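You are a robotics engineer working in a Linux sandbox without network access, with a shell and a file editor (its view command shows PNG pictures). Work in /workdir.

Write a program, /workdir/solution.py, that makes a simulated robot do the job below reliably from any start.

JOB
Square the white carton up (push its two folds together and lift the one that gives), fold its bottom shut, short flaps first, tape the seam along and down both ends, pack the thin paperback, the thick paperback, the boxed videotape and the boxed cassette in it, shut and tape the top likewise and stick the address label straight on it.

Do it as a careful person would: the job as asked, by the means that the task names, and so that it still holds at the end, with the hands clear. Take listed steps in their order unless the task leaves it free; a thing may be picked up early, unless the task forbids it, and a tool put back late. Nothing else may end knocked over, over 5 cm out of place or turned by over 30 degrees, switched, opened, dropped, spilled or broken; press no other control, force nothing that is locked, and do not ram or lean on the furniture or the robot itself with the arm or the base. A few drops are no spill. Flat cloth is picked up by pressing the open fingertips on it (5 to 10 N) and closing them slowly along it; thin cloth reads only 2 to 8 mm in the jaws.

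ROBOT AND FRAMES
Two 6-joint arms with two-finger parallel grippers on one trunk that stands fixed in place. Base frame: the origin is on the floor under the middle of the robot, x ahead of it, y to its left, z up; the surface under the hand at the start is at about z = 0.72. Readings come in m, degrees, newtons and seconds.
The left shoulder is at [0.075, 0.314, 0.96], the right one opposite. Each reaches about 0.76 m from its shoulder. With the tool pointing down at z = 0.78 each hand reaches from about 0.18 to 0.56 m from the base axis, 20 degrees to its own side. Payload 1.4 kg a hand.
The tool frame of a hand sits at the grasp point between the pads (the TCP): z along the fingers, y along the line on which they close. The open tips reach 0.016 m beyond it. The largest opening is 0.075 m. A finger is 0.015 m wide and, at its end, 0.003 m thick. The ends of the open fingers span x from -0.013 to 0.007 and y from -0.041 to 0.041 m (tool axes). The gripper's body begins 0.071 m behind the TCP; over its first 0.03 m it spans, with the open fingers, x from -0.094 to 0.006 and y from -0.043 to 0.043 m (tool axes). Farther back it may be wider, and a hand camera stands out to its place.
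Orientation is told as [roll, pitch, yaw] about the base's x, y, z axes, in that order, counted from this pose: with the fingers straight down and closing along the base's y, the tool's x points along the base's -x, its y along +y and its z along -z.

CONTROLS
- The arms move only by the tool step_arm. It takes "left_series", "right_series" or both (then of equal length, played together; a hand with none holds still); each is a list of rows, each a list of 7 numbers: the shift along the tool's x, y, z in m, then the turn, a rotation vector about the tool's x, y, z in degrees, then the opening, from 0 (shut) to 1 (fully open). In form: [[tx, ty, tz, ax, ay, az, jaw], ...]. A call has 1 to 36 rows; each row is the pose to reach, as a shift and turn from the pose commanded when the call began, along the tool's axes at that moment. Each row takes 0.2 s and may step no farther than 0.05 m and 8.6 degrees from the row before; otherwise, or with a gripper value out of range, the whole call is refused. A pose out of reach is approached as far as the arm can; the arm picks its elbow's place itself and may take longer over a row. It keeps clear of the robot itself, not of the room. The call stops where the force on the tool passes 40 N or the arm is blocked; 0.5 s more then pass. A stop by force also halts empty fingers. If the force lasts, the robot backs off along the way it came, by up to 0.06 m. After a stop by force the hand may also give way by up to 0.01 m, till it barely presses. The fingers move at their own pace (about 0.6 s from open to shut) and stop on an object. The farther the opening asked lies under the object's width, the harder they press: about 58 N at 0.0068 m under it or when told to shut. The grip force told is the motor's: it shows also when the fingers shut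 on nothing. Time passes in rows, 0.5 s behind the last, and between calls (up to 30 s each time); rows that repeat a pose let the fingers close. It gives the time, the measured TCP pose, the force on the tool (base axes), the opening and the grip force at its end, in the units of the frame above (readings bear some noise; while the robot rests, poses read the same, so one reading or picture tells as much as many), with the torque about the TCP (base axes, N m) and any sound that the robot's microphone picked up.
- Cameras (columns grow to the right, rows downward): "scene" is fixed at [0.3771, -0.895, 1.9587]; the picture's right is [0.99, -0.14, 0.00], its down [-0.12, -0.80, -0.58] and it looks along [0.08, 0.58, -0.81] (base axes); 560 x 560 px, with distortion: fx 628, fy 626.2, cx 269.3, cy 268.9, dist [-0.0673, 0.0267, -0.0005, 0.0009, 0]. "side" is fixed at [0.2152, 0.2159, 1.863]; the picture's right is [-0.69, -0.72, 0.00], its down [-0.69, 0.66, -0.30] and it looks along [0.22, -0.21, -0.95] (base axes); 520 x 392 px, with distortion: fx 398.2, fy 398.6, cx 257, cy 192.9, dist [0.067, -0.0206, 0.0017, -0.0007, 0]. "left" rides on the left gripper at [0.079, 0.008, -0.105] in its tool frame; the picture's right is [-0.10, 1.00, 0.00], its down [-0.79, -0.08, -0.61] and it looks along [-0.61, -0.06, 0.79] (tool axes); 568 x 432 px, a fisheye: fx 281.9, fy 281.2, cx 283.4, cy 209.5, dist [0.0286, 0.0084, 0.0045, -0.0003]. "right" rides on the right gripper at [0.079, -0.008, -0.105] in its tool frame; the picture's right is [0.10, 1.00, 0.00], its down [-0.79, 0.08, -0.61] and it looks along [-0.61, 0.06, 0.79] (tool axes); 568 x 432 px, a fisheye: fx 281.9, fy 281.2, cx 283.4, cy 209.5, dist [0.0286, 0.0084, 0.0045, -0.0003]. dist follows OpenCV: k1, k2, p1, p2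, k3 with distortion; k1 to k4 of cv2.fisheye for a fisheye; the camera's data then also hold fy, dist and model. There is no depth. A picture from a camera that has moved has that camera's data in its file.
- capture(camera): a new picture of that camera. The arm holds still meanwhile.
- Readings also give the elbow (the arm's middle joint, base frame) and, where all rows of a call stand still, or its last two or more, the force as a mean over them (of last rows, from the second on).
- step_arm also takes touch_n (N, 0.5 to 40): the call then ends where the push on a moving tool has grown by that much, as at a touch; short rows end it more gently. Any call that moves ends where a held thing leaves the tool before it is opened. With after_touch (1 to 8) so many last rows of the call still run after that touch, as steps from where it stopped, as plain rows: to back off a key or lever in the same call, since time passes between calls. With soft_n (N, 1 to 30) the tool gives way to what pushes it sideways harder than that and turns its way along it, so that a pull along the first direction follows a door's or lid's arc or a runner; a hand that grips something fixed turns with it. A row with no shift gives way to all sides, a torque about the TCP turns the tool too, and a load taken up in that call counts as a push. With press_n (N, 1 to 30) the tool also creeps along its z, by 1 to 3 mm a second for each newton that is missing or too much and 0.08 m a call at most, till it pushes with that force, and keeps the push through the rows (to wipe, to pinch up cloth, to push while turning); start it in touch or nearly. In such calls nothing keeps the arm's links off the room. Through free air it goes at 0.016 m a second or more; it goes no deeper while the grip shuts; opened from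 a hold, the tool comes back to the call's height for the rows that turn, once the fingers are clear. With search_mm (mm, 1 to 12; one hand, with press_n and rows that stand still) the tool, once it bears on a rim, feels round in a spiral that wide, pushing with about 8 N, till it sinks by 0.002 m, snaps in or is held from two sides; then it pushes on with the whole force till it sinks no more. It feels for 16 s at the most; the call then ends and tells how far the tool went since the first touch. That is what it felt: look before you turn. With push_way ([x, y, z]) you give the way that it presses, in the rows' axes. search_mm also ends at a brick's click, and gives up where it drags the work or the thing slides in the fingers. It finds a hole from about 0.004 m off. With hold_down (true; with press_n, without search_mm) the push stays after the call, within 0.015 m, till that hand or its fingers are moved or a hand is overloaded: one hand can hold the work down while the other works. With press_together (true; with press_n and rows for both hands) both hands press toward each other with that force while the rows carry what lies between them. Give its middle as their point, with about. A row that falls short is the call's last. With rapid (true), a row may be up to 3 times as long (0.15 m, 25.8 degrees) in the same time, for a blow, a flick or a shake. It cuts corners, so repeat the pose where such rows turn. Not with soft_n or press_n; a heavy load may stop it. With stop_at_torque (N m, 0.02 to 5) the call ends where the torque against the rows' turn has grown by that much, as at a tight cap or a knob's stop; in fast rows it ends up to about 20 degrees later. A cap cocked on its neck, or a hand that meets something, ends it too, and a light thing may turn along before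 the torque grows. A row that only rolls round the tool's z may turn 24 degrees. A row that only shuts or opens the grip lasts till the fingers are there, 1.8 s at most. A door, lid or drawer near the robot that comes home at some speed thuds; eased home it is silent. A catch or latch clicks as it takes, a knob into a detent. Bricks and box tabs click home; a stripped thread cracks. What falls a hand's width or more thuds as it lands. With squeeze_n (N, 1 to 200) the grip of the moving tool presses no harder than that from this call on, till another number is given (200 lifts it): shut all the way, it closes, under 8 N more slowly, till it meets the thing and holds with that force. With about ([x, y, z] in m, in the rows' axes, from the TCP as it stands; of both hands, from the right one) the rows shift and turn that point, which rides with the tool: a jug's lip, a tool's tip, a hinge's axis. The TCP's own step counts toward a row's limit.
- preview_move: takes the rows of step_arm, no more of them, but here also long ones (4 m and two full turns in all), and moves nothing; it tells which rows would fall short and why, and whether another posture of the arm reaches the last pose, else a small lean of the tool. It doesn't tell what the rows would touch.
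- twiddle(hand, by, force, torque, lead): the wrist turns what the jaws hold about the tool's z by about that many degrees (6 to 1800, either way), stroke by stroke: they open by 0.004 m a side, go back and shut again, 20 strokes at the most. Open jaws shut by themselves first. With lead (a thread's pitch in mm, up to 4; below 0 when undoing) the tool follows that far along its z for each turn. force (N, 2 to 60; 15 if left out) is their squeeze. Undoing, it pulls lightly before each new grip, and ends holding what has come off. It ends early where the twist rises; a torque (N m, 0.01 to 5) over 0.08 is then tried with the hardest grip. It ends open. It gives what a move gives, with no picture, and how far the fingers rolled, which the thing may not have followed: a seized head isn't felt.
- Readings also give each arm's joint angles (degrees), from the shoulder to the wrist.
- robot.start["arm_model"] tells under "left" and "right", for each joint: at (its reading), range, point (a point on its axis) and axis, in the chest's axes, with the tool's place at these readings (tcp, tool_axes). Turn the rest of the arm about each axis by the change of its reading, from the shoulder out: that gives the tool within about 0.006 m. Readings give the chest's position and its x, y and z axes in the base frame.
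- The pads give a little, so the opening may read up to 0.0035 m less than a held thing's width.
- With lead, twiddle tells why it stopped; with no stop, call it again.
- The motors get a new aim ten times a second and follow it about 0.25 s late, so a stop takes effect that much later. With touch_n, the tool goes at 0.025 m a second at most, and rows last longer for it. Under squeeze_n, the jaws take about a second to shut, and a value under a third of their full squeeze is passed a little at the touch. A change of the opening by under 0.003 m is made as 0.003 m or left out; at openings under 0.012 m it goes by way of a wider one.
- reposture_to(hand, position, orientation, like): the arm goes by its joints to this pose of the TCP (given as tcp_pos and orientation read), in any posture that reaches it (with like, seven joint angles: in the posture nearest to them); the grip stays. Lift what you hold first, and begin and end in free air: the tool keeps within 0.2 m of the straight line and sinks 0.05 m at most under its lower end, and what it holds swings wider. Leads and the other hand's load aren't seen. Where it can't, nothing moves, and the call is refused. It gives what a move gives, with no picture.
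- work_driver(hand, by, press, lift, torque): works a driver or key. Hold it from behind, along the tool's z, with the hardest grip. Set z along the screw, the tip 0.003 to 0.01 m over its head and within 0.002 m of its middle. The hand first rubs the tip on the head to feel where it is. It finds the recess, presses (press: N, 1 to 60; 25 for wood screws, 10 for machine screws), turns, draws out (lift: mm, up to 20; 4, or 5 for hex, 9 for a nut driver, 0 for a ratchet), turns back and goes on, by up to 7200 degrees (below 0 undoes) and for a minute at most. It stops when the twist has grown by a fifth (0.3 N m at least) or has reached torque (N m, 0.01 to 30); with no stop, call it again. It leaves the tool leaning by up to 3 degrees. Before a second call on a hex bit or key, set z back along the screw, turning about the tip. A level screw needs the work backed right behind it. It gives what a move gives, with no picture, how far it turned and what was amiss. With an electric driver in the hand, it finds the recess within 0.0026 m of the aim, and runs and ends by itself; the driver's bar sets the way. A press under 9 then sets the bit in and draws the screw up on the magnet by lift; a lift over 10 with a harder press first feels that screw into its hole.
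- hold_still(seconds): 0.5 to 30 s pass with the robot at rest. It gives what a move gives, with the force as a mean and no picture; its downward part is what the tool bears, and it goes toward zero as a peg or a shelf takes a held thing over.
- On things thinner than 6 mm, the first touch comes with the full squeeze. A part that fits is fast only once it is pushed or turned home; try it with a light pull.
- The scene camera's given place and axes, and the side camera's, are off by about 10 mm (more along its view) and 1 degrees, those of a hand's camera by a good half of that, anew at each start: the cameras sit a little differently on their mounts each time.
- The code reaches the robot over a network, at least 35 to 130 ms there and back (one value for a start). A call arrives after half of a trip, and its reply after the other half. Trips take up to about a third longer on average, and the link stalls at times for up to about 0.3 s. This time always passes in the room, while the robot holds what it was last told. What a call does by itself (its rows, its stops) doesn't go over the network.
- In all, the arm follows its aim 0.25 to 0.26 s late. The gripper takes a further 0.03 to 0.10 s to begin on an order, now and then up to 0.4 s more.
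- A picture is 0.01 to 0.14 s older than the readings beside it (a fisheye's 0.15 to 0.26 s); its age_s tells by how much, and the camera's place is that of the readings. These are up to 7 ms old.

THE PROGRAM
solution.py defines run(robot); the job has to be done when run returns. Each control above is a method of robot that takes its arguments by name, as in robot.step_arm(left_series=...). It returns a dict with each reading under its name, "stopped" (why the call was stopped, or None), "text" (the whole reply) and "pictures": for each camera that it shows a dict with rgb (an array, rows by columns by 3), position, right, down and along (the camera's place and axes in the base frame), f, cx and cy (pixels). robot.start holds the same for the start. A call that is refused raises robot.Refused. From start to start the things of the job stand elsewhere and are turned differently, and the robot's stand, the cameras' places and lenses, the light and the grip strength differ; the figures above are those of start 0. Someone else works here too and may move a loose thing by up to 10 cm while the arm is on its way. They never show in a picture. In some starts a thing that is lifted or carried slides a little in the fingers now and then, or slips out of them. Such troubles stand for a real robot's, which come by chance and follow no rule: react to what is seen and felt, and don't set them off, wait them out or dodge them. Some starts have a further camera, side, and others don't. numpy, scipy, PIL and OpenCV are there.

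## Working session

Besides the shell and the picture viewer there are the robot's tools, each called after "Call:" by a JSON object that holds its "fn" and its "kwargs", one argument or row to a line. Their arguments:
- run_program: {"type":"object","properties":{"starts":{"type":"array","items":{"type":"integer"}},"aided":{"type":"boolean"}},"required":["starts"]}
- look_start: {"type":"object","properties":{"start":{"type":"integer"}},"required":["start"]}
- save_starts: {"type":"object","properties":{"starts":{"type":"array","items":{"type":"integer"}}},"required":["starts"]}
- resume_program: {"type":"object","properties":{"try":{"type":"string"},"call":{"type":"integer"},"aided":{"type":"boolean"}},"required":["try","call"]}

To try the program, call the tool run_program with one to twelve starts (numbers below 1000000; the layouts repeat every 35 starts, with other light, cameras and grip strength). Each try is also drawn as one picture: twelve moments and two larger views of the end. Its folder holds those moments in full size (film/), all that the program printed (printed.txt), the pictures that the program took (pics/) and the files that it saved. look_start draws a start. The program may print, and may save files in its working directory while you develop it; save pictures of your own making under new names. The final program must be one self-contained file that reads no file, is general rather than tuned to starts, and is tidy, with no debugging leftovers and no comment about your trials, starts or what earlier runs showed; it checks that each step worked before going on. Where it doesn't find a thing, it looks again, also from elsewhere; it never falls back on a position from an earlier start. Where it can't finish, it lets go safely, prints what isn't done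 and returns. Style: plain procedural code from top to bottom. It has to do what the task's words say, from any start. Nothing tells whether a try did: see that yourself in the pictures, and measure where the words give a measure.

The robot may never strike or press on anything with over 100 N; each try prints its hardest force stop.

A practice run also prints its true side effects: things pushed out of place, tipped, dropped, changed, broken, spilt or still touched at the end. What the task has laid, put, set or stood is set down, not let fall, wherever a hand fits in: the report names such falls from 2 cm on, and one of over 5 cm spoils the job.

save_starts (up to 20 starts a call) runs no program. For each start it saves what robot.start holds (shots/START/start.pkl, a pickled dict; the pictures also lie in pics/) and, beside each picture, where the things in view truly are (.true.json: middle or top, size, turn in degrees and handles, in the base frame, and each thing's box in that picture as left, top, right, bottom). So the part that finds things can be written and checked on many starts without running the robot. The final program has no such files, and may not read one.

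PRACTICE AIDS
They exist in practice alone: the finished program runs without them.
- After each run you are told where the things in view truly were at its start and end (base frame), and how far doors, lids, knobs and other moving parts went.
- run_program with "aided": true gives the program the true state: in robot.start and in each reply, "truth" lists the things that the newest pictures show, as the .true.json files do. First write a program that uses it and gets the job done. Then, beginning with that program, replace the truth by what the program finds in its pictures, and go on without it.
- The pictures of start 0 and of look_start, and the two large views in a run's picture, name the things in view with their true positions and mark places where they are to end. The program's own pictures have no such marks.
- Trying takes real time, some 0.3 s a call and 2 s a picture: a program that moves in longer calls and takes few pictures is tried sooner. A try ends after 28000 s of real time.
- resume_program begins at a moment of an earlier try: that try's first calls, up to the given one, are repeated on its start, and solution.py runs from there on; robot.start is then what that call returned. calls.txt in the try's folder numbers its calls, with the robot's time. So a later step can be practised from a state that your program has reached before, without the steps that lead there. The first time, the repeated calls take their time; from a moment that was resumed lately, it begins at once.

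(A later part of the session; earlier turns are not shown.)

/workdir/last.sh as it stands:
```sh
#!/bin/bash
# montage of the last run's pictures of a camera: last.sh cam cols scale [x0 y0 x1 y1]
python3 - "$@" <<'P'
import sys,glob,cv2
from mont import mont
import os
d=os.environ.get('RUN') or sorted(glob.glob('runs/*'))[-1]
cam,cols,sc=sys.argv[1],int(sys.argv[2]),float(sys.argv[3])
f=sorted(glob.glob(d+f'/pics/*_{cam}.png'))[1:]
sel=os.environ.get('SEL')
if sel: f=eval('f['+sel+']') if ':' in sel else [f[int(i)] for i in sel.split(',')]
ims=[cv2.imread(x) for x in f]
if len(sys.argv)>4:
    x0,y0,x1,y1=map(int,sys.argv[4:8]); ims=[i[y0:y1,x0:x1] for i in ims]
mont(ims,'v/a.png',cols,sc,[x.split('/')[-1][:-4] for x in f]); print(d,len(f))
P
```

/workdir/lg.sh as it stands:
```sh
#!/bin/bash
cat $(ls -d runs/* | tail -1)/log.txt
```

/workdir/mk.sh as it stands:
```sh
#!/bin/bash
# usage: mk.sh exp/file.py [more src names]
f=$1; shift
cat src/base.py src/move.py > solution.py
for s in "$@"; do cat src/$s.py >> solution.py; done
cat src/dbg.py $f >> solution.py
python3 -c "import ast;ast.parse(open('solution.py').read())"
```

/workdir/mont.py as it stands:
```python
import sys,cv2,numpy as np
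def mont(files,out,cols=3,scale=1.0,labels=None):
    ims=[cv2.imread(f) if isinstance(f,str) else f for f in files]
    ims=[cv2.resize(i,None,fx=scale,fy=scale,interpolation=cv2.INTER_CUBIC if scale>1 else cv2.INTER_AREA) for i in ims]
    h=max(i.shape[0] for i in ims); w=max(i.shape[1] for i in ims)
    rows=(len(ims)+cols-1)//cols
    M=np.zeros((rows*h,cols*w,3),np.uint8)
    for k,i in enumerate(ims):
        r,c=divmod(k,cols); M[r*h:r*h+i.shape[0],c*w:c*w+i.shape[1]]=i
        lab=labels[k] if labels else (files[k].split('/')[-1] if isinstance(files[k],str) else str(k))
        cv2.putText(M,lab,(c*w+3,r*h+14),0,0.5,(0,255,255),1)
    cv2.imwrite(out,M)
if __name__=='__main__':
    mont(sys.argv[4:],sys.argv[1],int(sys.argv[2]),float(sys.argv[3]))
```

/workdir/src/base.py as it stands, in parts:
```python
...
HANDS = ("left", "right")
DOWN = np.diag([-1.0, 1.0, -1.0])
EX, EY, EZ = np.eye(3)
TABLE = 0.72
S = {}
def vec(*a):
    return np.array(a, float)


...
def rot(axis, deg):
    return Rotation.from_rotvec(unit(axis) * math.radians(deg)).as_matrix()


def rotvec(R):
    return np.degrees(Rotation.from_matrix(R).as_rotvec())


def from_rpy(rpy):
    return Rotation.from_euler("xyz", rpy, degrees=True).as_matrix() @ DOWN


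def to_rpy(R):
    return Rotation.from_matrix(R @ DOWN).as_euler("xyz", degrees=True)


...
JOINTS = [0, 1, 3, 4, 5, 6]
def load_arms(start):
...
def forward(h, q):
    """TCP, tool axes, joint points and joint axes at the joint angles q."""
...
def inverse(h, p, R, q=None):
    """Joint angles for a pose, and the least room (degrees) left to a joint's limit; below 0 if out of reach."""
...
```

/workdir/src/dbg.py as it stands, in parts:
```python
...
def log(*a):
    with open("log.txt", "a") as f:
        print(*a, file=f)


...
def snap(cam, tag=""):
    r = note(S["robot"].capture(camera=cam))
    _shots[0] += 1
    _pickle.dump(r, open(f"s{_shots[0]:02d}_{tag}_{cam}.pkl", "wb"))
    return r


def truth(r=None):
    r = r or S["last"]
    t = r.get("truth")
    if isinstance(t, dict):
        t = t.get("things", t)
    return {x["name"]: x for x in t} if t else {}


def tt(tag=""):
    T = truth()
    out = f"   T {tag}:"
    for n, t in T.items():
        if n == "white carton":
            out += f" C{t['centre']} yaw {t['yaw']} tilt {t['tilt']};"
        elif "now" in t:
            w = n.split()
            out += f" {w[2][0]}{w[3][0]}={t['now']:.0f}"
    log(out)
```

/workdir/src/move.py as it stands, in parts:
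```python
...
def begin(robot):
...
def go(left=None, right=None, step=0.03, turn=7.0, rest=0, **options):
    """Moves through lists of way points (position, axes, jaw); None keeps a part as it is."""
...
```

```bash
cd /workdir; ./lg.sh; ./last.sh scene 4 1 100 100 450 450
```

```text
   T : C[0.423, 0.076, 0.722] yaw -88.0 tilt 0; bw=178 lw=2 bb=0 lb=0 lt=0 bt=0 fb=0 ft=0
[beside] t=10.9 
   l p=[0.4184 0.2119 0.7748] err=[-0.8  3.   0.9] rerr=[0.8 0.4 0.5] F=[-0.8  0.1  2.4] w=0.0 q=[ 1. 44. 98. 38. 61.  2.]
   r p=[ 0.432  -0.2067  0.7728] err=[-0.1 -1.1 -1.7] rerr=[-1.   0.4 -0.9] F=[-2.8 -0.4  2.3] w=0.0 q=[ 4. 46. 93. 39. 66.  5.]
[down] t=12.7 
   l p=[0.4178 0.2097 0.7339] err=[-1.4  0.8  2. ] rerr=[0.4 0.4 0.3] F=[0.3 0.8 4.1] w=0.0 q=[ 1. 50. 98. 31. 60.  2.]
   r p=[ 0.43   -0.2029  0.7345] err=[-2.1  2.7  2. ] rerr=[ 0.6  0.3 -0. ] F=[-5.6  1.4  5.5] w=0.0 q=[ 4. 51. 94. 33. 64.  4.]
[in] t=14.7 
   l p=[0.4169 0.2056 0.7334] err=[-2.3 13.7  1.5] rerr=[ 2.7  0.3 -0.3] F=[-0.7 13.1 13.6] w=0.0 q=[ 3. 50. 98. 31. 63.  3.]
   r p=[ 0.4296 -0.1805  0.7343] err=[-2.5  0.1 -0.2] rerr=[-0.   0.3  0.5] F=[-2.8 -0.9  0.4] w=0.0 q=[ 7. 51. 94. 32. 65.  7.]
   T : C[0.423, 0.086, 0.722] yaw -88.0 tilt 0; lw=2 bw=178 lb=0 lt=0 bb=0 bt=0 fb=0 ft=0
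[5] t=15.7 
   r p=[ 0.4325 -0.1788  0.7435] err=[ 0.8 -0.  -3.9] rerr=[ 0.  -0.3  0.4] F=[ 0.5 -0.9 -4. ] w=0.0 q=[ 7. 50. 94. 33. 65.  7.]
   T : C[0.424, 0.088, 0.724] yaw -88.0 tilt 1; lw=2 bw=178 lb=0 lt=0 bb=0 bt=0 fb=0 ft=0
[10] t=16.6 
   r p=[ 0.4323 -0.1759  0.7562] err=[ 0.7  0.  -3.5] rerr=[ 0.  -0.4  0.4] F=[ 2.2 -1.  -3.5] w=0.0 q=[ 7. 48. 94. 34. 65.  8.]
   T : C[0.424, 0.09, 0.728] yaw -88.0 tilt 3; lw=2 bw=178 lb=0 lt=0 bb=0 fb=0 ft=0 bt=0
[20] t=17.9 
   r p=[ 0.4323 -0.1714  0.7776] err=[ 1.  -4.2 -4.8] rerr=[-1.1 -0.6  0.6] F=[ 1.3 -2.5 -3.1] w=0.0 q=[ 8. 45. 93. 38. 66.  8.]
   T : C[0.424, 0.092, 0.734] yaw -88.0 tilt 6; lw=2 bw=178 lb=0 lt=0 fb=0 bb=0 ft=0 bt=0
[40] t=19.5 
   r p=[ 0.4308 -0.1633  0.8074] err=[  0.5 -23.1 -10.7] rerr=[-6.3 -1.2  1.3] F=[  1.2 -11.1  -2. ] w=0.0 q=[12. 41. 91. 44. 72. 11.]
   T : C[0.423, 0.094, 0.743] yaw -88.0 tilt 11; lw=2 bw=178 lb=0 lt=0 fb=0 bb=0 ft=0 bt=0
[60] t=21.1 
   r p=[ 0.4288 -0.1543  0.8324] err=[ -0.3 -48.6 -14.7] rerr=[-12.9  -1.2   2.2] F=[  1.4 -20.5   2.7] w=0.0 q=[15. 40. 86. 51. 78. 13.]
   T : C[0.423, 0.096, 0.75] yaw -88.0 tilt 15; lw=2 bw=178 lb=0 lt=0 fb=0 bb=0 ft=0 bt=0
[80] t=22.7 
   r p=[ 0.4229 -0.1453  0.8474] err=[ -4.7 -82.  -15.1] rerr=[-21.8  -1.2   3.2] F=[ -2.  -32.7   8.2] w=0.0 q=[20. 40. 81. 57. 87. 17.]
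   T : C[0.421, 0.097, 0.754] yaw -89.0 tilt 17; lw=2 bw=178 lb=0 lt=0 fb=0 bb=0 ft=0 bt=0
[100] t=24.1 stopped in row 4 (right hand): the force on the tool passed its limit 
   r p=[ 0.4157 -0.1488  0.8471] err=[0. 0. 0.] rerr=[0. 0. 0.] F=[ 7.3  2.1 -1.2] w=0.0 q=[22. 41. 79. 61. 92. 18.]
   T : C[0.417, 0.092, 0.729] yaw -91.0 tilt 1; lw=2 lb=0 lt=0 bw=178 fb=0 ft=-0 bt=0 bb=0
[120] t=28.2 
   r p=[0.4269 0.0253 0.8531] err=[2.3 1.  6. ] rerr=[ 0.6 -1.   0.6] F=[-3.1 -3.3  1.8] w=0.0 q=[32. 48. 69. 48. 69. 34.]
   T : C[0.417, 0.092, 0.722] yaw -91.0 tilt 0; lw=2 lb=0 lt=0 bw=178 fb=0 ft=-0 bt=0 bb=0
   T released: C[0.417, 0.092, 0.722] yaw -91.0 tilt 0; lw=2 lb=0 lt=0 bw=178 fb=0 ft=-0 bt=0 bb=0
   T later: C[0.417, 0.092, 0.722] yaw -91.0 tilt 0; lw=2 lb=0 lt=0 bw=178 fb=0 ft=-0 bt=0 bb=0
runs/006_start9 4
```

View /workdir/v/a.png

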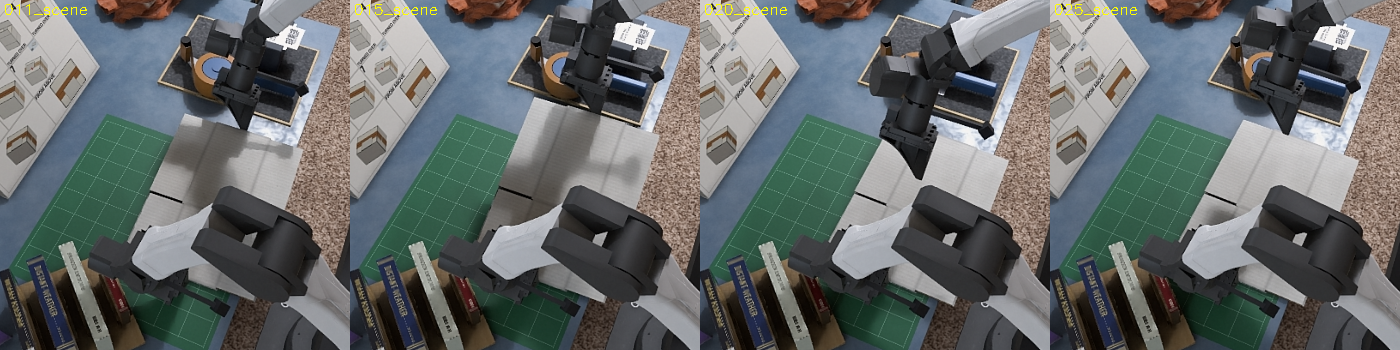

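```bash
cd /workdir; sed -i "s/={t\['now'\]:.0f}/={t['now']:g}/" src/dbg.py
cat >> src/move.py <<'E'


def tip(p, R, jaw=None):
    """The way point that puts the middle of the finger ends at p."""
    return (np.asarray(p) - R @ vec(-0.003, 0, 0.016), R, jaw)
E
cat > exp/e2.py <<'E'


def run(robot):
    begin(robot)
    go(left=(vec(0.495, 0.12, 0.86), DOWN, 0), right=(vec(0.495, -0.10, 0.86), DOWN, 0))
    pl, pr = vec(0.495, 0.12, 0.737), vec(0.495, -0.10, 0.741)
    go(left=(pl,), right=(pr,), step=0.02, rest=1)
    d = vec(-0.085, 0.035, 0)
    go(left=[(pl + d,), (pl + d + [0, 0, 0.06],)], right=[(pr + d,), (pr + d + [0, 0, 0.06],)], step=0.015, rest=1); tt()
    for tl, tr in ((0, 0), (15, 15), (0, 25), (30, 30), (30, 0)):
        t = truth()["white carton"]
        c = vec(*t["centre"]); c[2] = TABLE
        v = rot(EZ, t["yaw"] + 90) @ EY
        RL, RR = rot(EX, -tl) @ DOWN, rot(EX, tr) @ DOWN
        L, Rr = c + 0.113 * v, c - 0.263 * v
        log("=====", tl, tr)
        go(left=[tip(L + [0, 0.015, 0.04], RL), tip(L + [0, 0.012, 0], RL)], right=[tip(Rr + [0, -0.015, 0.04], RR), tip(Rr + [0, -0.012, 0], RR)], step=0.015)
        for push, lift in ((0.02, 0), (0.04, 0), (0.06, 0), (0.06, 0.01), (0.06, 0.02), (0.06, 0.04)):
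            RL2, RR2 = rot(EX, -tl - push * 260) @ DOWN, rot(EX, tr + push * 260) @ DOWN
            r = go(left=tip(L + [0, -push, 0], RL2), right=tip(Rr + [0, push, lift], RR2), step=0.01)
            T = truth()
            log(push, lift, r["stopped"], S["left"]["force"], S["right"]["force"], np.round((S["left"]["p"] + S["left"]["R"][:, 2] * 0.016 - L) * 1000), np.round((S["right"]["p"] + S["right"]["R"][:, 2] * 0.016 - Rr) * 1000),
                np.round(to_rpy(S["left"]["R"])[0]), np.round(to_rpy(S["right"]["R"])[0]), T["white carton left wall"]["now"], T["white carton"]["tilt"])
            if r["stopped"] or T["white carton left wall"]["now"] > 5:
                break
        if T["white carton left wall"]["now"] > 5:
            snap("scene")
            break
        go(left=[tip(L + [0, 0.012, 0], RL), tip(L + [0, 0.015, 0.04], RL)], right=[tip(Rr + [0, -0.012, 0], RR), tip(Rr + [0, -0.015, 0.04], RR)], step=0.015); tt()
E
./mk.sh exp/e2.py
```

```text
(no output)
```

Call:
{"fn": "run_program", "kwargs": {
  "starts": [9],
  "aided": true
}}

```text
start 9: the program ran to its end; ended at 45 s after 27 calls; force stops 4, the hardest at 46 N; side effects: none; picture: runs/007_start9/film.png
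truly, at the start (base frame, m): white carton middle [0.495, 0.045, 0.722], turned -90.0 degrees; thin paperback middle [0.639, 0.417, 0.782], turned -132.0 degrees; white carton inside top [0.437, 0.045, 0.798], turned -90.0 degrees; thick paperback middle [0.601, 0.375, 0.783], turned -132.0 degrees; boxed videotape middle [0.561, 0.331, 0.78], turned -132.0 degrees; boxed cassette middle [0.525, 0.292, 0.763], turned -132.0 degrees; address label middle [0.445, -0.448, 0.803], turned -90.0 degrees; white carton back bottom flap middle [0.393, -0.105, 0.731], turned to 0.0 degrees (shut 90.0, open 0.0); white carton front bottom flap middle [0.393, 0.045, 0.722], turned to 0.0 degrees (shut 90.0, open 0.0); white carton left bottom flap middle [0.397, 0.08, 0.728], turned to 0.0 degrees (shut 90.0, open 0.0); white carton back wall middle [0.494, -0.105, 0.731], turned to 178.0 degrees (shut 90.0, open 0.0); white carton left wall middle [0.495, 0.08, 0.728], turned to 2.0 degrees (shut 90.0, open 0.0); white carton back top flap middle [0.596, -0.105, 0.731], turned to 0.0 degrees (shut 90.0, open 0.0); white carton front top flap middle [0.596, 0.045, 0.722], turned to 0.0 degrees (shut 90.0, open 0.0); white carton left top flap middle [0.592, 0.08, 0.728], turned to 0.0 degrees (shut 90.0, open 0.0); blue tape gun middle [0.508, -0.306, 0.757], turned 2.0 degrees
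truly, at the end (base frame, m): white carton middle [0.433, 0.087, 0.722], turned -86.0 degrees; thin paperback middle [0.639, 0.417, 0.782], turned -132.0 degrees; white carton inside top [0.376, 0.083, 0.798], turned -86.0 degrees; thick paperback middle [0.601, 0.375, 0.783], turned -132.0 degrees; boxed videotape middle [0.561, 0.331, 0.78], turned -132.0 degrees; boxed cassette middle [0.525, 0.292, 0.763], turned -132.0 degrees; address label middle [0.445, -0.448, 0.803], turned -90.0 degrees; white carton left wall middle [0.431, 0.122, 0.728], turned to 2.0 degrees (shut 90.0, open 0.0); white carton right wall middle [0.444, -0.098, 0.724], turned to 2.0 degrees (shut 90.0, open 0.0); white carton back wall middle [0.442, -0.063, 0.731], turned to 178.0 degrees (shut 90.0, open 0.0); white carton left bottom flap middle [0.334, 0.116, 0.728], turned to 0.0 degrees (shut 90.0, open 0.0); white carton right bottom flap middle [0.347, -0.104, 0.724], turned to 0.0 degrees (shut 90.0, open 0.0); white carton left top flap middle [0.528, 0.128, 0.728], turned to 0.0 degrees (shut 90.0, open 0.0); blue tape gun middle [0.511, -0.306, 0.757], turned -5.0 degrees; white carton back bottom flap middle [0.341, -0.069, 0.731], turned to 0.0 degrees (shut 90.0, open 0.0); white carton front bottom flap middle [0.332, 0.08, 0.722], turned to 0.1 degrees (shut 90.0, open 0.0)
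truly, parts that move: white carton back bottom flap turns from 90 (shut) to 0 (open) degrees: 0 at the start, 0 to 0 on the way, 0 at the end; white carton front bottom flap turns from 90 (shut) to 0 (open) degrees: 0 at the start, 0 to 0.1 on the way, 0.1 at the end; white carton left bottom flap turns from 90 (shut) to 0 (open) degrees: 0 at the start, 0 to 0 on the way, 0 at the end; white carton back wall turns from 90 (shut) to 0 (open) degrees: 178 at the start, 178 to 178 on the way, 178 at the end; white carton left wall turns from 90 (shut) to 0 (open) degrees: 2 at the start, 2 to 2 on the way, 2 at the end; white carton back top flap turns from 90 (shut) to 0 (open) degrees: 0 at the start, 0 to 0 on the way, 0 at the end; white carton front top flap turns from 90 (shut) to 0 (open) degrees: 0 at the start, 0 to 0.1 on the way, 0.1 at the end; white carton left top flap turns from 90 (shut) to 0 (open) degrees: 0 at the start, 0 to 0 on the way, 0 at the end
```

```bash
cd /workdir; ./lg.sh
```

```text
   T : C[0.434, 0.073, 0.722] yaw -87.0 tilt 0; bw=178 lw=2 bb=0 lb=0 fb=0.1 lt=0 bt=0 ft=0.1
===== 0 0
0.02 0 None [-1.4  7.   4.4] [-3.3 -7.2  6.5] [-4. -4.  1.] [-4.  3.  1.] -1.0 1.0 2.0 0
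0.04 0 None [ 6.3 10.9 10.2] [  0. -12.  10.] [-5. -6. -0.] [-5.  5.  1.] -2.0 2.0 2.0 0
0.06 0 None [-0.2 15.5 14.3] [  3.7 -16.8  16.4] [-5. -8. -1.] [-5.  7. -0.] -2.0 2.0 2.0 0
0.06 0.01 None [-0.9 14.6 14.6] [  6.4 -17.    3.4] [-5. -8. -1.] [-4.  7.  1.] -2.0 2.0 2.0 0
0.06 0.02 None [ 0.2 15.5 16.1] [  7.6 -14.8  -2.7] [-5. -8. -1.] [-4.  7.  8.] -2.0 2.0 2.0 1
0.06 0.04 None [-0.7 16.3 14.9] [ -0.4 -15.3  -2.4] [-5. -7. -1.] [-4.  8. 28.] -2.0 2.0 2.0 4
   T : C[0.433, 0.075, 0.722] yaw -87.0 tilt 0; lw=2 bw=178 lb=0 lt=0 bb=0 fb=0.1 bt=0 ft=0.1
===== 15 15
0.02 0 None [-4.3  9.4  7.5] [-3.8 -8.7  6.3] [-5. -5. -1.] [-5.  6. -1.] -17.0 17.0 2.0 1
0.04 0 None [ 4.  14.8 21.1] [  2.1 -14.6  15.4] [-6. -7. -2.] [-5.  8. -2.] -17.0 17.0 2.0 1
0.06 0 stopped in row 2 (left hand): the force on the tool passed its limit at 41 N (the readings are from after the stop); the commanded pose is now the measured one [-1.8  4.3  9. ] [ 3.5 -6.   7.8] [-6. -3. -1.] [-5.  3. -2.] -17.0 16.0 2.0 0
   T : C[0.434, 0.074, 0.722] yaw -87.0 tilt 0; lw=2 bw=178 lb=0 lt=0 bb=0 fb=0.1 bt=0 ft=0.1
===== 0 25
0.02 0 None [-4.5  9.6  5.1] [ -0.3 -11.9  10.2] [-5. -3. -1.] [-5. 10. -2.] -1.0 28.0 2.0 0
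0.04 0 None [-1.9 14.7 11.2] [ -3.7 -22.5  26.7] [-6. -5. -2.] [-6. 12. -3.] -1.0 28.0 2.0 0
0.06 0 stopped in row 2 (right hand): the force on the tool passed its limit at 46 N (the readings are from after the stop); the commanded pose is now the measured one [-3.2  3.3  2.9] [-5.  -5.6  7. ] [-6. -1. -1.] [-5.  9. -2.] -0.0 27.0 2.0 0
   T : C[0.433, 0.077, 0.722] yaw -87.0 tilt 0; lw=2 lb=0 bw=178 lt=0 fb=0.1 ft=0.1 bb=0 bt=0
===== 30 30
0.02 0 stopped in row 4 (left hand): the force on the tool passed its limit at 40 N (the readings are from after the stop); the commanded pose is now the measured one [2.7 2.6 3.7] [5.3 0.1 2.8] [-5.  1.  1.] [1. 9. 5.] -31.0 33.0 2.0 0
   T : C[0.433, 0.081, 0.722] yaw -86.0 tilt 0; lw=2 lb=0 lt=0 bw=178 fb=0.1 bb=0 ft=0.1 bt=0
===== 30 0
0.02 0 stopped in row 4 (left hand): the force on the tool passed its limit at 40 N (the readings are from after the stop); the commanded pose is now the measured one [1.9 1.9 2.2] [-0.5 -0.5  0.5] [-4.  3.  1.] [-7.  4.  0.] -31.0 2.0 2.0 0
   T : C[0.433, 0.087, 0.722] yaw -86.0 tilt 0; lw=2 bw=178 lb=0 lt=0 bb=0 fb=0.1 bt=0 ft=0.1
```

```bash
cd /workdir; cat >> src/dbg.py <<'E'


_play = play
def play(tracks, **options):
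    r = _play(tracks, **options)
    with open("calls.pkl", "ab") as f:
        _pickle.dump(dict(r={k: v for k, v in r.items() if k not in ("pictures", "text")}, aim={h: S[h]["aim"] for h in HANDS}, options=options), f)
    return r
E
cat > exp/e2.py <<'E'


def run(robot):
    begin(robot)
    go(left=(vec(0.495, 0.12, 0.86), DOWN, 0), right=(vec(0.495, -0.10, 0.86), DOWN, 0))
    pl, pr = vec(0.495, 0.12, 0.737), vec(0.495, -0.10, 0.741)
    go(left=(pl,), right=(pr,), step=0.02, rest=1)
    d = vec(-0.085, 0.035, 0)
    go(left=[(pl + d,), (pl + d + [0, 0, 0.06],)], right=[(pr + d,), (pr + d + [0, 0, 0.06],)], step=0.015, rest=1); tt()
    # stiffness data: press on the table and lean
    rng = np.random.default_rng(0)
    for R0l, R0r in ((DOWN, DOWN), (rot(EY, -35) @ DOWN, rot(EY, -35) @ DOWN)):
        pl, pr = vec(0.42, 0.12, 0.728), vec(0.42, -0.10, 0.7325)
        go(left=tip(pl + [0, 0, 0.03], R0l), right=tip(pr + [0, 0, 0.03], R0r))
        for k in range(10):
            a = [rng.uniform(-0.012, 0.012, 3) + [0, 0, -0.012] for _ in range(2)]
            b = [Rotation.from_rotvec(rng.uniform(-0.12, 0.12, 3)).as_matrix() for _ in range(2)]
            go(left=tip(pl + a[0], b[0] @ R0l), right=tip(pr + a[1], b[1] @ R0r), step=0.01, rest=2)
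    go(left=(vec(0.36, 0.3, 0.95), DOWN), right=(vec(0.42, -0.1, 0.9), DOWN))
    t = truth()["white carton"]; tt()
    c = vec(*t["centre"]); c[2] = TABLE
    v = rot(EZ, t["yaw"] + 90) @ EY
    # look at the right fold's near corner and the gap from the robot's side
    for k, target in enumerate((c - 0.26 * v - 0.10 * EX, c - 0.08 * v - 0.138 * EX)):
        R = rot(EY, -20) @ DOWN
        go(right=(target + vec(0.0, -0.03, 0.045), R, 1), rest=2); snap("right")
    R = rot(EZ, 80) @ rot(EY, -10) @ DOWN
    go(right=[(c - 0.2 * v + [0, 0, 0.15], R, 1), (c - 0.235 * v + vec(-0.07, 0, 0.04), R, 1)], rest=2); snap("right")
E
./mk.sh exp/e2.py
```

```text
(no output)
```

Call:
{"fn": "run_program", "kwargs": {
  "starts": [9],
  "aided": true
}}

```text
start 9: the program ran to its end; ended at 55 s after 32 calls; force stops 3, the hardest at 47 N; side effects: none; picture: runs/008_start9/film.png
truly, at the start (base frame, m): white carton middle [0.495, 0.045, 0.722], turned -90.0 degrees; thin paperback middle [0.639, 0.417, 0.782], turned -132.0 degrees; white carton inside top [0.437, 0.045, 0.798], turned -90.0 degrees; thick paperback middle [0.601, 0.375, 0.783], turned -132.0 degrees; boxed videotape middle [0.561, 0.331, 0.78], turned -132.0 degrees; boxed cassette middle [0.525, 0.292, 0.763], turned -132.0 degrees; address label middle [0.445, -0.448, 0.803], turned -90.0 degrees; white carton back bottom flap middle [0.393, -0.105, 0.731], turned to 0.0 degrees (shut 90.0, open 0.0); white carton front bottom flap middle [0.393, 0.045, 0.722], turned to 0.0 degrees (shut 90.0, open 0.0); white carton left bottom flap middle [0.397, 0.08, 0.728], turned to 0.0 degrees (shut 90.0, open 0.0); white carton back wall middle [0.494, -0.105, 0.731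], turned to 178.0 degrees (shut 90.0, open 0.0); white carton left wall middle [0.495, 0.08, 0.728], turned to 2.0 degrees (shut 90.0, open 0.0); white carton back top flap middle [0.596, -0.105, 0.731], turned to 0.0 degrees (shut 90.0, open 0.0); white carton front top flap middle [0.596, 0.045, 0.722], turned to 0.0 degrees (shut 90.0, open 0.0); white carton left top flap middle [0.592, 0.08, 0.728], turned to 0.0 degrees (shut 90.0, open 0.0); blue tape gun middle [0.508, -0.306, 0.757], turned 2.0 degrees
truly, at the end (base frame, m): white carton middle [0.448, 0.072, 0.722], turned -89.0 degrees; thin paperback middle [0.639, 0.417, 0.782], turned -132.0 degrees; white carton inside top [0.39, 0.071, 0.798], turned -89.0 degrees; thick paperback middle [0.601, 0.375, 0.783], turned -132.0 degrees; boxed videotape middle [0.561, 0.331, 0.78], turned -132.0 degrees; boxed cassette middle [0.525, 0.292, 0.763], turned -132.0 degrees; address label middle [0.445, -0.448, 0.803], turned -90.0 degrees; white carton right bottom flap middle [0.354, -0.115, 0.724], turned to 0.1 degrees (shut 90.0, open 0.0); white carton back bottom flap middle [0.35, -0.08, 0.731], turned to 0.0 degrees (shut 90.0, open 0.0); white carton right wall middle [0.452, -0.113, 0.724], turned to 2.0 degrees (shut 90.0, open 0.0); white carton back wall middle [0.451, -0.078, 0.731], turned to 178.0 degrees (shut 90.0, open 0.0); white carton right top flap middle [0.549, -0.111, 0.724], turned to -0.0 degrees (shut 90.0, open 0.0); white carton back top flap middle [0.552, -0.076, 0.731], turned to 0.0 degrees (shut 90.0, open 0.0); blue tape gun middle [0.508, -0.306, 0.757], turned 2.0 degrees; white carton front bottom flap middle [0.346, 0.07, 0.722], turned to 0.2 degrees (shut 90.0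, open 0.0); taping board middle [0.51, -0.38, 0.724], turned -90.0 degrees
truly, parts that move: white carton back bottom flap turns from 90 (shut) to 0 (open) degrees: 0 at the start, 0 to 0 on the way, 0 at the end; white carton front bottom flap turns from 90 (shut) to 0 (open) degrees: 0 at the start, 0 to 0.2 on the way, 0.2 at the end; white carton left bottom flap turns from 90 (shut) to 0 (open) degrees: 0 at the start, 0 to 0 on the way, -0 at the end; white carton back wall turns from 90 (shut) to 0 (open) degrees: 178 at the start, 178 to 178 on the way, 178 at the end; white carton left wall turns from 90 (shut) to 0 (open) degrees: 2 at the start, 2 to 2 on the way, 2 at the end; white carton back top flap turns from 90 (shut) to 0 (open) degrees: 0 at the start, 0 to 0 on the way, 0 at the end; white carton front top flap turns from 90 (shut) to 0 (open) degrees: 0 at the start, 0 to 0.1 on the way, 0.1 at the end; white carton left top flap turns from 90 (shut) to 0 (open) degrees: 0 at the start, 0 to 0 on the way, 0 at the end
```

```bash
cd /workdir; ./last.sh right 2 1.5 0 30 568 330; cat > dev.py <<'E'
import pickle,glob,sys
exec(open('/workdir/src/base.py').read()); exec(open('/workdir/src/move.py').read())
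np.set_printoptions(precision=4, suppress=True, linewidth=200)
def start(s): return pickle.load(open(f'/workdir/shots/{s}/start.pkl','rb'))
def calls(d):
    out=[]
    with open(d+'/calls.pkl','rb') as f:
        while True:
            try: out.append(pickle.load(f))
            except EOFError: return out
def lastrun(k=-1): return sorted(glob.glob('/workdir/runs/*'))[k]
load_arms(start(9))
E
python3 - <<'E'
from dev import *
C=calls(lastrun())
for h in HANDS:
    D=[];T=[];E=[]
    for c in C:
        r=c['r']
        if r['stopped']: continue
        q=np.array(r[h+'_joint angles'])[JOINTS]
        p,R,pts,dirs=forward(h,q)
        E.append(np.r_[(p-r[h+'_tcp_pos'])*1000,rotvec(R@from_rpy(r[h+'_orientation']).T)])
        q,_=inverse(h,np.array(r[h+'_tcp_pos']),from_rpy(r[h+'_orientation']),q)
        qa,_=inverse(h,*c['aim'][h],q)
        J=np.vstack([np.cross(dirs,p-pts).T,dirs.T])
        T.append(J.T@np.r_[r[h+'_wrist_force'],r[h+'_wrist_torque']]); D.append(np.radians(q-qa))
    D=np.array(D);T=np.array(T);print('fk err',np.abs(E).max(0))
    for j in range(6):
        A=np.c_[D[:,j],np.ones(len(D))];k=np.linalg.lstsq(A,T[:,j],rcond=None)[0]
        print(h,j,k,np.std(A@k-T[:,j]).round(3),np.std(T[:,j]).round(2))
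E
```

```text
runs/008_start9 3
fk err [0.5157 1.0141 0.3589 0.1169 0.1193 0.1173]
left 0 [205.0589   0.0906] 0.482 0.72
left 1 [204.5011  -3.4712] 2.065 3.89
left 2 [105.5229  -1.3121] 2.214 2.32
left 3 [12.604   0.0479] 0.847 0.98
left 4 [12.4998 -0.0442] 0.16 0.42
left 5 [ 6.8102 -0.004 ] 0.08 0.12
fk err [0.8862 0.7139 0.4479 0.1169 0.1114 0.1173]
right 0 [159.3652  -0.4724] 0.54 0.82
right 1 [150.4609  -2.2128] 3.153 4.04
right 2 [12.5286 -1.3201] 1.953 1.98
right 3 [ 9.3956 -0.0285] 1.1 1.16
right 4 [13.4541  0.0459] 0.171 0.45
right 5 [ 5.7948 -0.0229] 0.113 0.18
```

View /workdir/v/a.png

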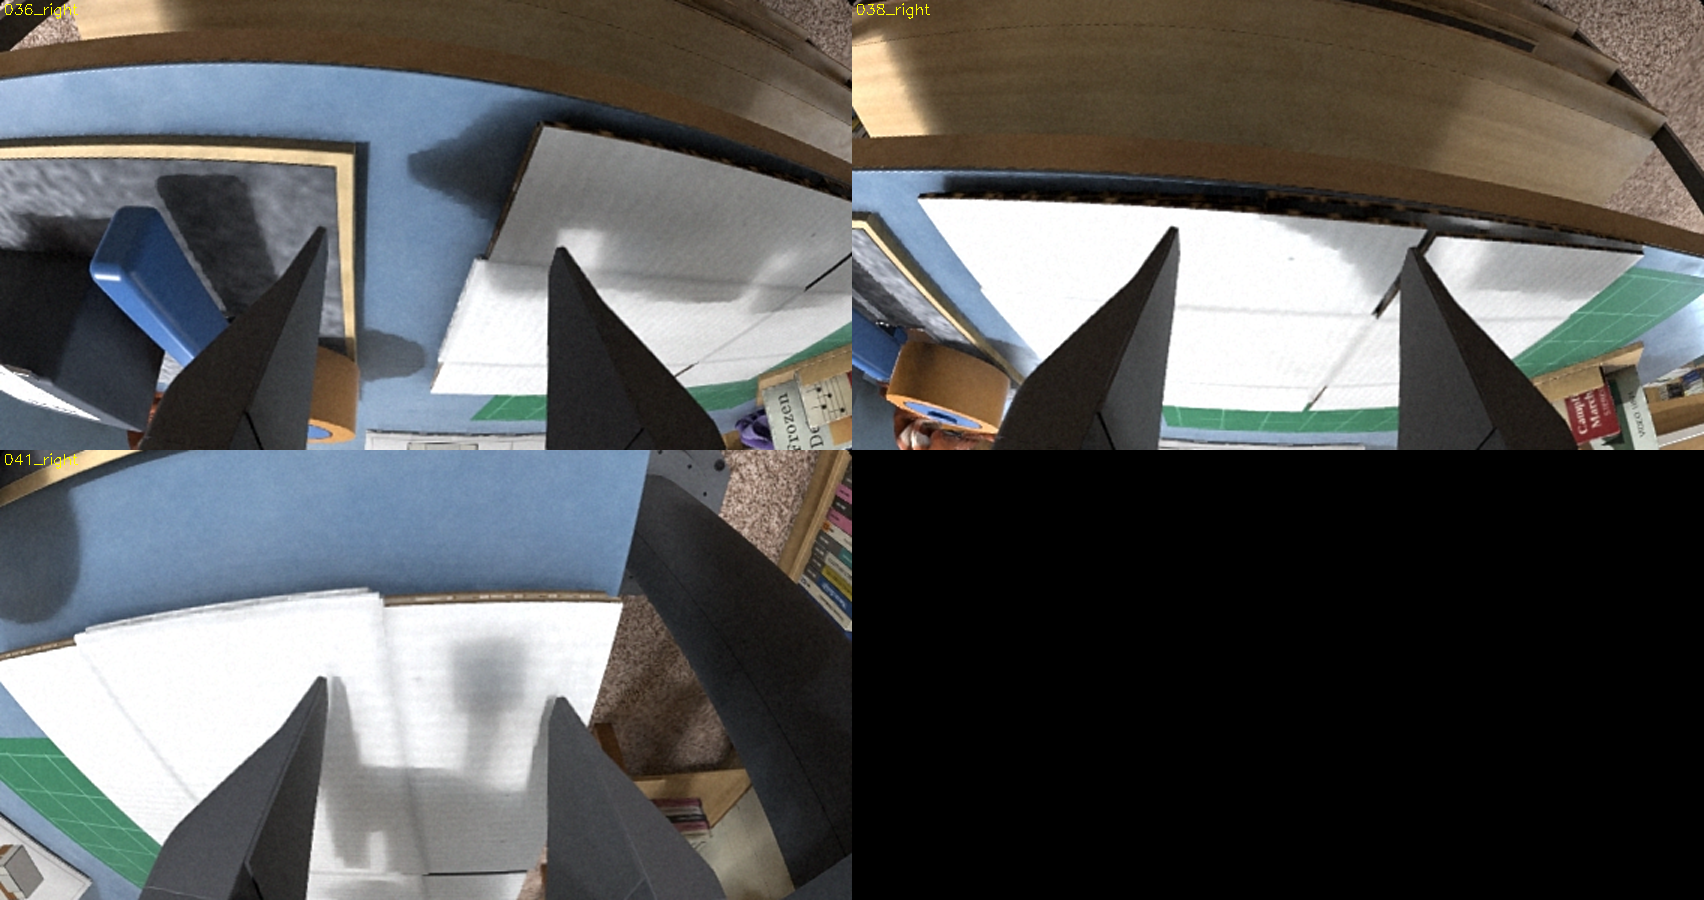

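```bash
cd /workdir; python3 - <<'E'
from dev import *
C=calls(lastrun())
np.set_printoptions(precision=2, suppress=True, linewidth=200)
h='left'
for c in C[:27]:
    r=c['r']
    q=np.array(r[h+'_joint angles'])[JOINTS]
    p,R,pts,dirs=forward(h,q)
    q,_=inverse(h,np.array(r[h+'_tcp_pos']),from_rpy(r[h+'_orientation']),q)
    qa,_=inverse(h,*c['aim'][h],q)
    J=np.vstack([np.cross(dirs,p-pts).T,dirs.T])
    T=J.T@np.r_[r[h+'_wrist_force'],r[h+'_wrist_torque']]
    print(q-qa,T,r[h+'_wrist_force'],(r['stopped'] or '')[17:300])
E
```

```text
[-0.03  0.14 -0.91 -0.91 -0.24 -0.54] [ 0.76  0.03  0.91  1.41 -0.24 -0.06] [-5.9, 0.8, 1.1] 
[ 0.17 -0.4  -0.44  1.92 -0.2  -0.14] [ 0.31 -3.27 -0.78  1.14 -0.15 -0.07] [-3.4, 0.8, 8.8] 
[ 0.11  0.52 -0.23 -0.18 -0.26  0.51] [ 0.01  0.9   0.41 -0.15 -0.    0.01] [0.1, -0.1, -2.6] 
[ 0.   -0.19 -0.02  0.27 -0.35 -0.6 ] [ 0.21  0.44  1.87  1.54 -0.04 -0.15] [-5.6, 2.4, 1.8] 
[ 0.01 -1.92 -0.56  4.24 -0.3  -0.79] [ -0.69 -11.63  -5.34   1.22  -0.13  -0.13] [2.1, 1.0, 29.2] 
[-0.12 -0.64 -0.14  3.07  0.59  0.54] [-0.59 -5.42 -3.46 -0.37  0.09  0.1 ] [3.9, -0.6, 12.1] 
[-0.09 -0.31  0.27  0.1  -0.95 -0.65] [-0.12 -2.2  -2.35 -1.06 -0.04 -0.  ] [4.5, -1.8, 3.0] 
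[ 0.29 -0.12 -0.49 -0.35 -1.79  0.1 ] [ 0.81 -3.13 -3.03 -1.15 -0.41  0.15] [4.2, -4.3, 5.2] 
[ 0.13 -0.35 -1.03 -0.77 -0.79 -0.04] [ 0.06 -4.83 -3.66 -0.93 -0.23  0.12] [3.8, -2.1, 10.4] 
[-0.27 -2.06 -0.36  3.48  0.58  0.16] [ -1.74 -12.38  -6.42   0.61  -0.11   0.06] [5.7, 1.8, 29.7] 
[-0.01 -1.25 -0.4   0.67 -3.06 -0.84] [ 0.69 -8.83 -4.83  0.15 -0.62 -0.08] [2.3, -2.7, 21.4] 
[ 0.09 -0.85 -0.22  0.45 -0.83  0.65] [ 0.26 -3.82 -0.94  1.26 -0.15  0.05] [-2.7, 0.4, 11.1] 
[ 0.23 -0.41 -0.53 -1.11 -1.36  0.09] [ 1.1  -4.6  -3.78 -1.17 -0.57  0.17] [4.9, -5.4, 8.1] 
[-0.1  -1.19 -0.28 -0.58 -1.07 -0.74] [-0.04 -6.94 -4.66 -0.65 -0.34  0.  ] [5.0, -2.2, 15.5] 
[ 0.08  0.18 -0.07  1.08 -0.42  0.58] [ 0.15 -0.07 -1.51 -0.87 -0.2   0.15] [4.2, -2.7, -2.2] 
[0. 0. 0. 0. 0. 0.] [-0.05  0.87  0.3   0.07 -0.1   0.08] [0.6, -0.3, -2.9] (right hand): the force on the tool passed its limit at 41 N (the readings are from after the stop); the commanded pose is now the measured one
[ 0.27 -1.54  0.06 -1.92  3.49 -1.97] [ 1.57 -9.48 -2.07 -0.36  1.15 -0.32] [-12.4, 1.9, 31.0] 
[0. 0. 0. 0. 0. 0.] [ 0.12 -2.01 -0.7  -0.45  0.1  -0.05] [-1.7, 0.7, 5.9] (left hand): the force on the tool passed its limit at 44 N (the readings are from after the stop); the commanded pose is now the measured one
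[-0.05  0.28 -1.02 -1.96  3.94 -0.25] [-0.65 -5.69 -2.96 -0.84  0.73 -0.15] [-0.4, 2.1, 14.8] 
[ 0.13 -0.5  -1.33 -1.43  4.49  1.04] [ 1.35 -9.61 -4.53 -1.17  0.64 -0.04] [-4.8, -1.3, 26.0] 
[0. 0. 0. 0. 0. 0.] [ 1.08 -6.53 -1.75 -0.07  0.27 -0.12] [-7.7, 0.9, 20.3] (left hand): the force on the tool passed its limit at 47 N (the readings are from after the stop); the commanded pose is now the measured one
[-0.26  0.49 -0.06 -4.7   2.68  0.43] [-1.15 -3.12 -2.74 -1.27  0.72 -0.  ] [4.1, 0.9, 6.1] 
[ 0.04  0.43 -0.19 -4.45  0.16  1.21] [ 0.72 -2.4  -1.79 -0.94 -0.21  0.16] [-0.1, -2.1, 5.5] 
[-0.2  -0.11  0.08 -2.91  1.12 -0.88] [ 0.13 -5.43 -1.   -0.7   0.51 -0.18] [-6.9, 3.3, 18.3] 
[-0.24 -0.06  0.2  -5.53  2.9   0.55] [-0.12 -6.46 -2.29 -1.14  0.46  0.01] [-5.1, 2.5, 19.3] 
[-0.    1.27 -0.07 -1.7   0.21  0.8 ] [-0.18  0.31  1.54  1.14  0.03  0.01] [-5.2, 0.5, -1.0] 
[-0.02  1.3  -0.19 -0.01  0.19  0.48] [-0.04  0.38  1.36  0.92 -0.03  0.04] [-4.3, 0.0, -1.3] 
```

```bash
cd /workdir; cat >> src/move.py <<'E'


STIFF = vec(250, 320, 300, 17, 14, 8)


def leaning(h, way, force, at=None):
    """The way point to command so that the hand stays at `way` while it pushes with `force` at the point `at`."""
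    p, R = way[:2]
    q, _ = inverse(h, p, R, S[h]["q"])
    _, _, points, dirs = forward(h, q)
    at = p + R @ vec(0, 0, 0.016) if at is None else at
    torque = np.cross(dirs, at - points) @ force
    p0, R0, _, _ = forward(h, q)
    p1, R1, _, _ = forward(h, q + np.degrees(torque / STIFF))
    return (p + p1 - p0, R1 @ R0.T @ R) + tuple(way[2:])
E
cat > exp/e2.py <<'E'


def run(robot):
    begin(robot)
    go(left=(vec(0.40, 0.22, 0.92), DOWN, 0), right=(vec(0.40, -0.15, 0.9), DOWN, 0))
    for tl, tr, zl, zr in ((45, 45, 0.003, 0.008), (10, 30, 0.002, 0.002), (45, 10, 0.003, 0.002)):
        t = truth()["white carton"]
        c = vec(*t["centre"]) - 0.04 * EX; c[2] = TABLE
        v = rot(EZ, t["yaw"] + 90) @ EY
        RL, RR = rot(EX, -tl) @ DOWN, rot(EX, tr) @ DOWN
        L, Rr = c + 0.112 * v + EZ * zl, c - 0.262 * v + EZ * zr
        log("=====", tl, tr)
        go(left=[tip(L + [0, 0.015, 0.04], RL), tip(L + [0, 0.012, 0], RL)], right=[tip(Rr + [0, -0.015, 0.04], RR), tip(Rr + [0, -0.012, 0], RR)], step=0.015)
        for push, lift in ((2, 0), (10, 0), (18, 0), (26, 0), (32, 0), (32, 0.005), (32, 0.012), (32, 0.025)):
            r = go(left=leaning("left", tip(L, RL), -v * push), right=leaning("right", tip(Rr + EZ * lift, RR), v * push), step=0.01, turn=4)
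            T = truth()
            log(push, lift, bool(r["stopped"]), S["left"]["force"], S["right"]["force"], np.round((S["left"]["p"] + S["left"]["R"][:, 2] * 0.016 - L) * 1000), np.round((S["right"]["p"] + S["right"]["R"][:, 2] * 0.016 - Rr) * 1000),
                np.round(to_rpy(S["left"]["R"])[0]), np.round(to_rpy(S["right"]["R"])[0]), T["white carton left wall"]["now"], T["white carton"]["tilt"])
            if r["stopped"] or T["white carton left wall"]["now"] > 5:
                break
        if T["white carton left wall"]["now"] > 5:
            snap("scene")
            break
        go(left=[tip(L + [0, 0.012, 0], RL), tip(L + [0, 0.015, 0.04], RL)], right=[tip(Rr + [0, -0.012, 0], RR), tip(Rr + [0, -0.015, 0.04], RR)], step=0.015); tt()
E
./mk.sh exp/e2.py
```

```text
(no output)
```

Call:
{"fn": "run_program", "kwargs": {
  "starts": [28],
  "aided": true
}}

```text
start 28: the program ran to its end; ended at 43 s after 31 calls; force stops 0; side effects: none; picture: runs/009_start28/film.png
truly, at the start (base frame, m): white carton middle [0.436, 0.114, 0.722], turned -90.0 degrees; thin paperback middle [0.569, 0.502, 0.782], turned -121.0 degrees; white carton inside top [0.379, 0.115, 0.798], turned -90.0 degrees; thick paperback middle [0.54, 0.454, 0.783], turned -121.0 degrees; boxed videotape middle [0.509, 0.403, 0.78], turned -121.0 degrees; boxed cassette middle [0.482, 0.358, 0.763], turned -121.0 degrees; address label middle [0.468, -0.427, 0.803], turned -84.0 degrees; label feeder middle [0.494, -0.425, 0.765], turned -84.0 degrees; taping board middle [0.525, -0.353, 0.724], turned -84.0 degrees; blue tape gun middle [0.516, -0.279, 0.757], turned 8.0 degrees; white carton right bottom flap middle [0.337, -0.07, 0.724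], turned to -0.0 degrees (shut 90.0, open 0.0); white carton right wall middle [0.435, -0.071, 0.724], turned to 2.0 degrees (shut 90.0, open 0.0); white carton back bottom flap middle [0.333, -0.035, 0.731], turned to 0.0 degrees (shut 90.0, open 0.0); order rack middle [0.525, 0.43, 0.735], turned -121.0 degrees; white carton back wall middle [0.435, -0.036, 0.731], turned to 178.0 degrees (shut 90.0, open 0.0)
truly, at the end (base frame, m): white carton middle [0.448, 0.153, 0.722], turned -95.0 degrees; thin paperback middle [0.58, 0.507, 0.782], turned -157.0 degrees; white carton inside top [0.391, 0.158, 0.798], turned -95.0 degrees; thick paperback middle [0.551, 0.458, 0.783], turned -157.0 degrees; boxed videotape middle [0.549, 0.39, 0.78], turned 173.0 degrees; boxed cassette middle [0.494, 0.362, 0.763], turned -157.0 degrees; address label middle [0.468, -0.427, 0.803], turned -84.0 degrees; white carton left bottom flap middle [0.354, 0.196, 0.728], turned to 0.0 degrees (shut 90.0, open 0.0); white carton left wall middle [0.451, 0.188, 0.728], turned to 2.0 degrees (shut 90.0, open 0.0); white carton front bottom flap middle [0.347, 0.162, 0.722], turned to 0.0 degrees (shut 90.0, open 0.0); white carton right wall middle [0.431, -0.032, 0.724], turned to 2.0 degrees (shut 90.0, open 0.0); white carton right bottom flap middle [0.334, -0.023, 0.724], turned to -0.0 degrees (shut 90.0, open 0.0); white carton left top flap middle [0.548, 0.179, 0.728], turned to 0.0 degrees (shut 90.0, open 0.0); white carton back wall middle [0.434, 0.003, 0.731], turned to 178.0 degrees (shut 90.0, open 0.0); blue tape gun middle [0.516, -0.279, 0.757], turned 8.0 degrees; white carton front top flap middle [0.549, 0.144, 0.722], turned to 0.0 degrees (shut 90.0, open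 0.0)
truly, parts that move: white carton right bottom flap turns from 90 (shut) to 0 (open) degrees: -0 at the start, -0 to -0 on the way, -0 at the end; white carton right wall turns from 90 (shut) to 0 (open) degrees: 2 at the start, 2 to 2 on the way, 2 at the end; white carton back bottom flap turns from 90 (shut) to 0 (open) degrees: 0 at the start, 0 to 0 on the way, 0 at the end; white carton back wall turns from 90 (shut) to 0 (open) degrees: 178 at the start, 178 to 178 on the way, 178 at the end; white carton left wall turns from 90 (shut) to 0 (open) degrees: 2 at the start, 2 to 2 on the way, 2 at the end; white carton left bottom flap turns from 90 (shut) to 0 (open) degrees: 0 at the start, 0 to 0 on the way, 0 at the end; white carton front bottom flap turns from 90 (shut) to 0 (open) degrees: 0 at the start, 0 to 0 on the way, 0 at the end; white carton left top flap turns from 90 (shut) to 0 (open) degrees: 0 at the start, 0 to 0 on the way, 0 at the end
```

```bash
cd /workdir; ./lg.sh
```

```text
===== 45 45
2 0 False [-3.2  1.  11.3] [ 0.  -0.6  0.8] [19.  4.  3.] [-4. -0.  1.] -44.0 45.0 2.0 0
10 0 False [-2.9  1.9  9.7] [ 0.9 -0.8 -1.2] [18. -9. 13.] [-6. 13. 11.] -49.0 49.0 2.0 0
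18 0 False [-2.8  1.3  9.6] [ 0.9 -1.4 -1.1] [ 18. -23.  25.] [-8. 26. 22.] -53.0 53.0 2.0 0
26 0 False [-4.3  1.  10.9] [-1.1 -0.5  0.5] [ 19. -34.  37.] [-8. 38. 35.] -57.0 57.0 2.0 0
32 0 False [-2.2  0.8  9.1] [ 2.3 -0.5 -0.4] [ 17. -44.  46.] [-11.  45.  44.] -61.0 60.0 2.0 0
32 0.005 False [-0.9 -0.4 10.3] [-0.2 -1.  -2.9] [ 17. -45.  47.] [-10.  46.  47.] -61.0 60.0 2.0 0
32 0.012 False [-0.5  0.2  2.3] [ 0.3 -0.8 -3.3] [ -4. -51.  46.] [-10.  46.  54.] -62.0 60.0 2.0 0
32 0.025 False [-0.9  0.7  2.2] [ 1.6 -0.2 -3.6] [ -6. -51.  47.] [-9. 46. 66.] -62.0 60.0 2.0 0
   T : C[0.436, 0.116, 0.722] yaw -91.0 tilt 0; lw=2 lb=0 rw=2 rb=-0 bw=178 fb=0 bb=0 lt=0
===== 10 30
2 0 False [-2.3  0.9  2.3] [-3.  -1.1  1.8] [-4. -2.  1.] [-5.  2.  2.] -11.0 31.0 2.0 0
10 0 False [3.3 9.6 2.1] [-4.9 -8.1  1.9] [-3. -5.  2.] [-3.  5.  3.] -11.0 31.0 2.0 0
18 0 False [-1.7 16.2  2.2] [ -1.3 -15.    0.9] [-4. -8.  2.] [-4.  7.  3.] -12.0 32.0 2.0 0
26 0 False [ 0.6 24.1  1.9] [ -2.6 -24.9   3.3] [ -4. -10.   3.] [-5.  9.  4.] -12.0 32.0 2.0 0
32 0 False [-2.3 31.4  3.1] [ -3.5 -31.5   1.6] [ -4. -12.   3.] [-5. 11.  4.] -12.0 32.0 2.0 0
32 0.005 False [-2.7 30.7  2. ] [  4.6 -28.8  -3.3] [ -5. -12.   3.] [-5. 10.  6.] -12.0 32.0 2.0 0
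32 0.012 False [-2.5 29.7  2.4] [  1.1 -30.2  -3. ] [ -5. -12.   3.] [-5. 10. 13.] -12.0 32.0 2.0 1
32 0.025 False [-1.7 30.3  2.5] [  3.4 -29.3  -1.6] [ -5. -12.   3.] [-5. 11. 27.] -12.0 32.0 2.0 3
   T : C[0.436, 0.112, 0.722] yaw -91.0 tilt 0; lw=2 rw=2 rb=-0 lb=0 bw=178 bb=0 fb=0 lt=0
===== 45 10
2 0 False [-2.1  2.2  8.5] [-4.1 -2.1  3.4] [15.  5.  3.] [-2.  3. -0.] -45.0 11.0 2.0 0
10 0 False [-2.7  2.1  9.1] [-1.6 -0.6  0.2] [16. -9. 13.] [-0. 25.  5.] -49.0 16.0 2.0 0
18 0 False [ 0.6 -0.1  0.6] [ 0.  -1.3 -0.6] [ -5. -29.  24.] [ 3. 51. 13.] -54.0 22.0 2.0 0
26 0 False [1.3 0.9 0.2] [ 1.5 -0.8 -0.3] [ -8. -41.  36.] [ 6. 74. 24.] -58.0 28.0 2.0 0
32 0 False [-0.3  1.2  1.2] [-1.  -1.5 -2.4] [ -9. -49.  46.] [ 5. 90. 33.] -61.0 33.0 2.0 0
32 0.005 False [-4.1 -0.1  2.6] [ 5.4  1.4 -3. ] [-10. -50.  47.] [ 8. 91. 39.] -62.0 33.0 2.0 0
32 0.012 False [-3.4 -1.1  2.5] [ 1.1 -0.6 -3.5] [-10. -50.  47.] [ 8. 92. 45.] -62.0 33.0 2.0 0
32 0.025 False [-3.3 -0.7  2.1] [ 1.4 -0.6 -3.6] [ -9. -50.  47.] [ 7. 91. 58.] -62.0 33.0 2.0 0
   T : C[0.448, 0.153, 0.722] yaw -95.0 tilt 0; lb=0 lw=2 fb=0 rw=2 rb=-0 lt=0 bw=178 ft=0
```

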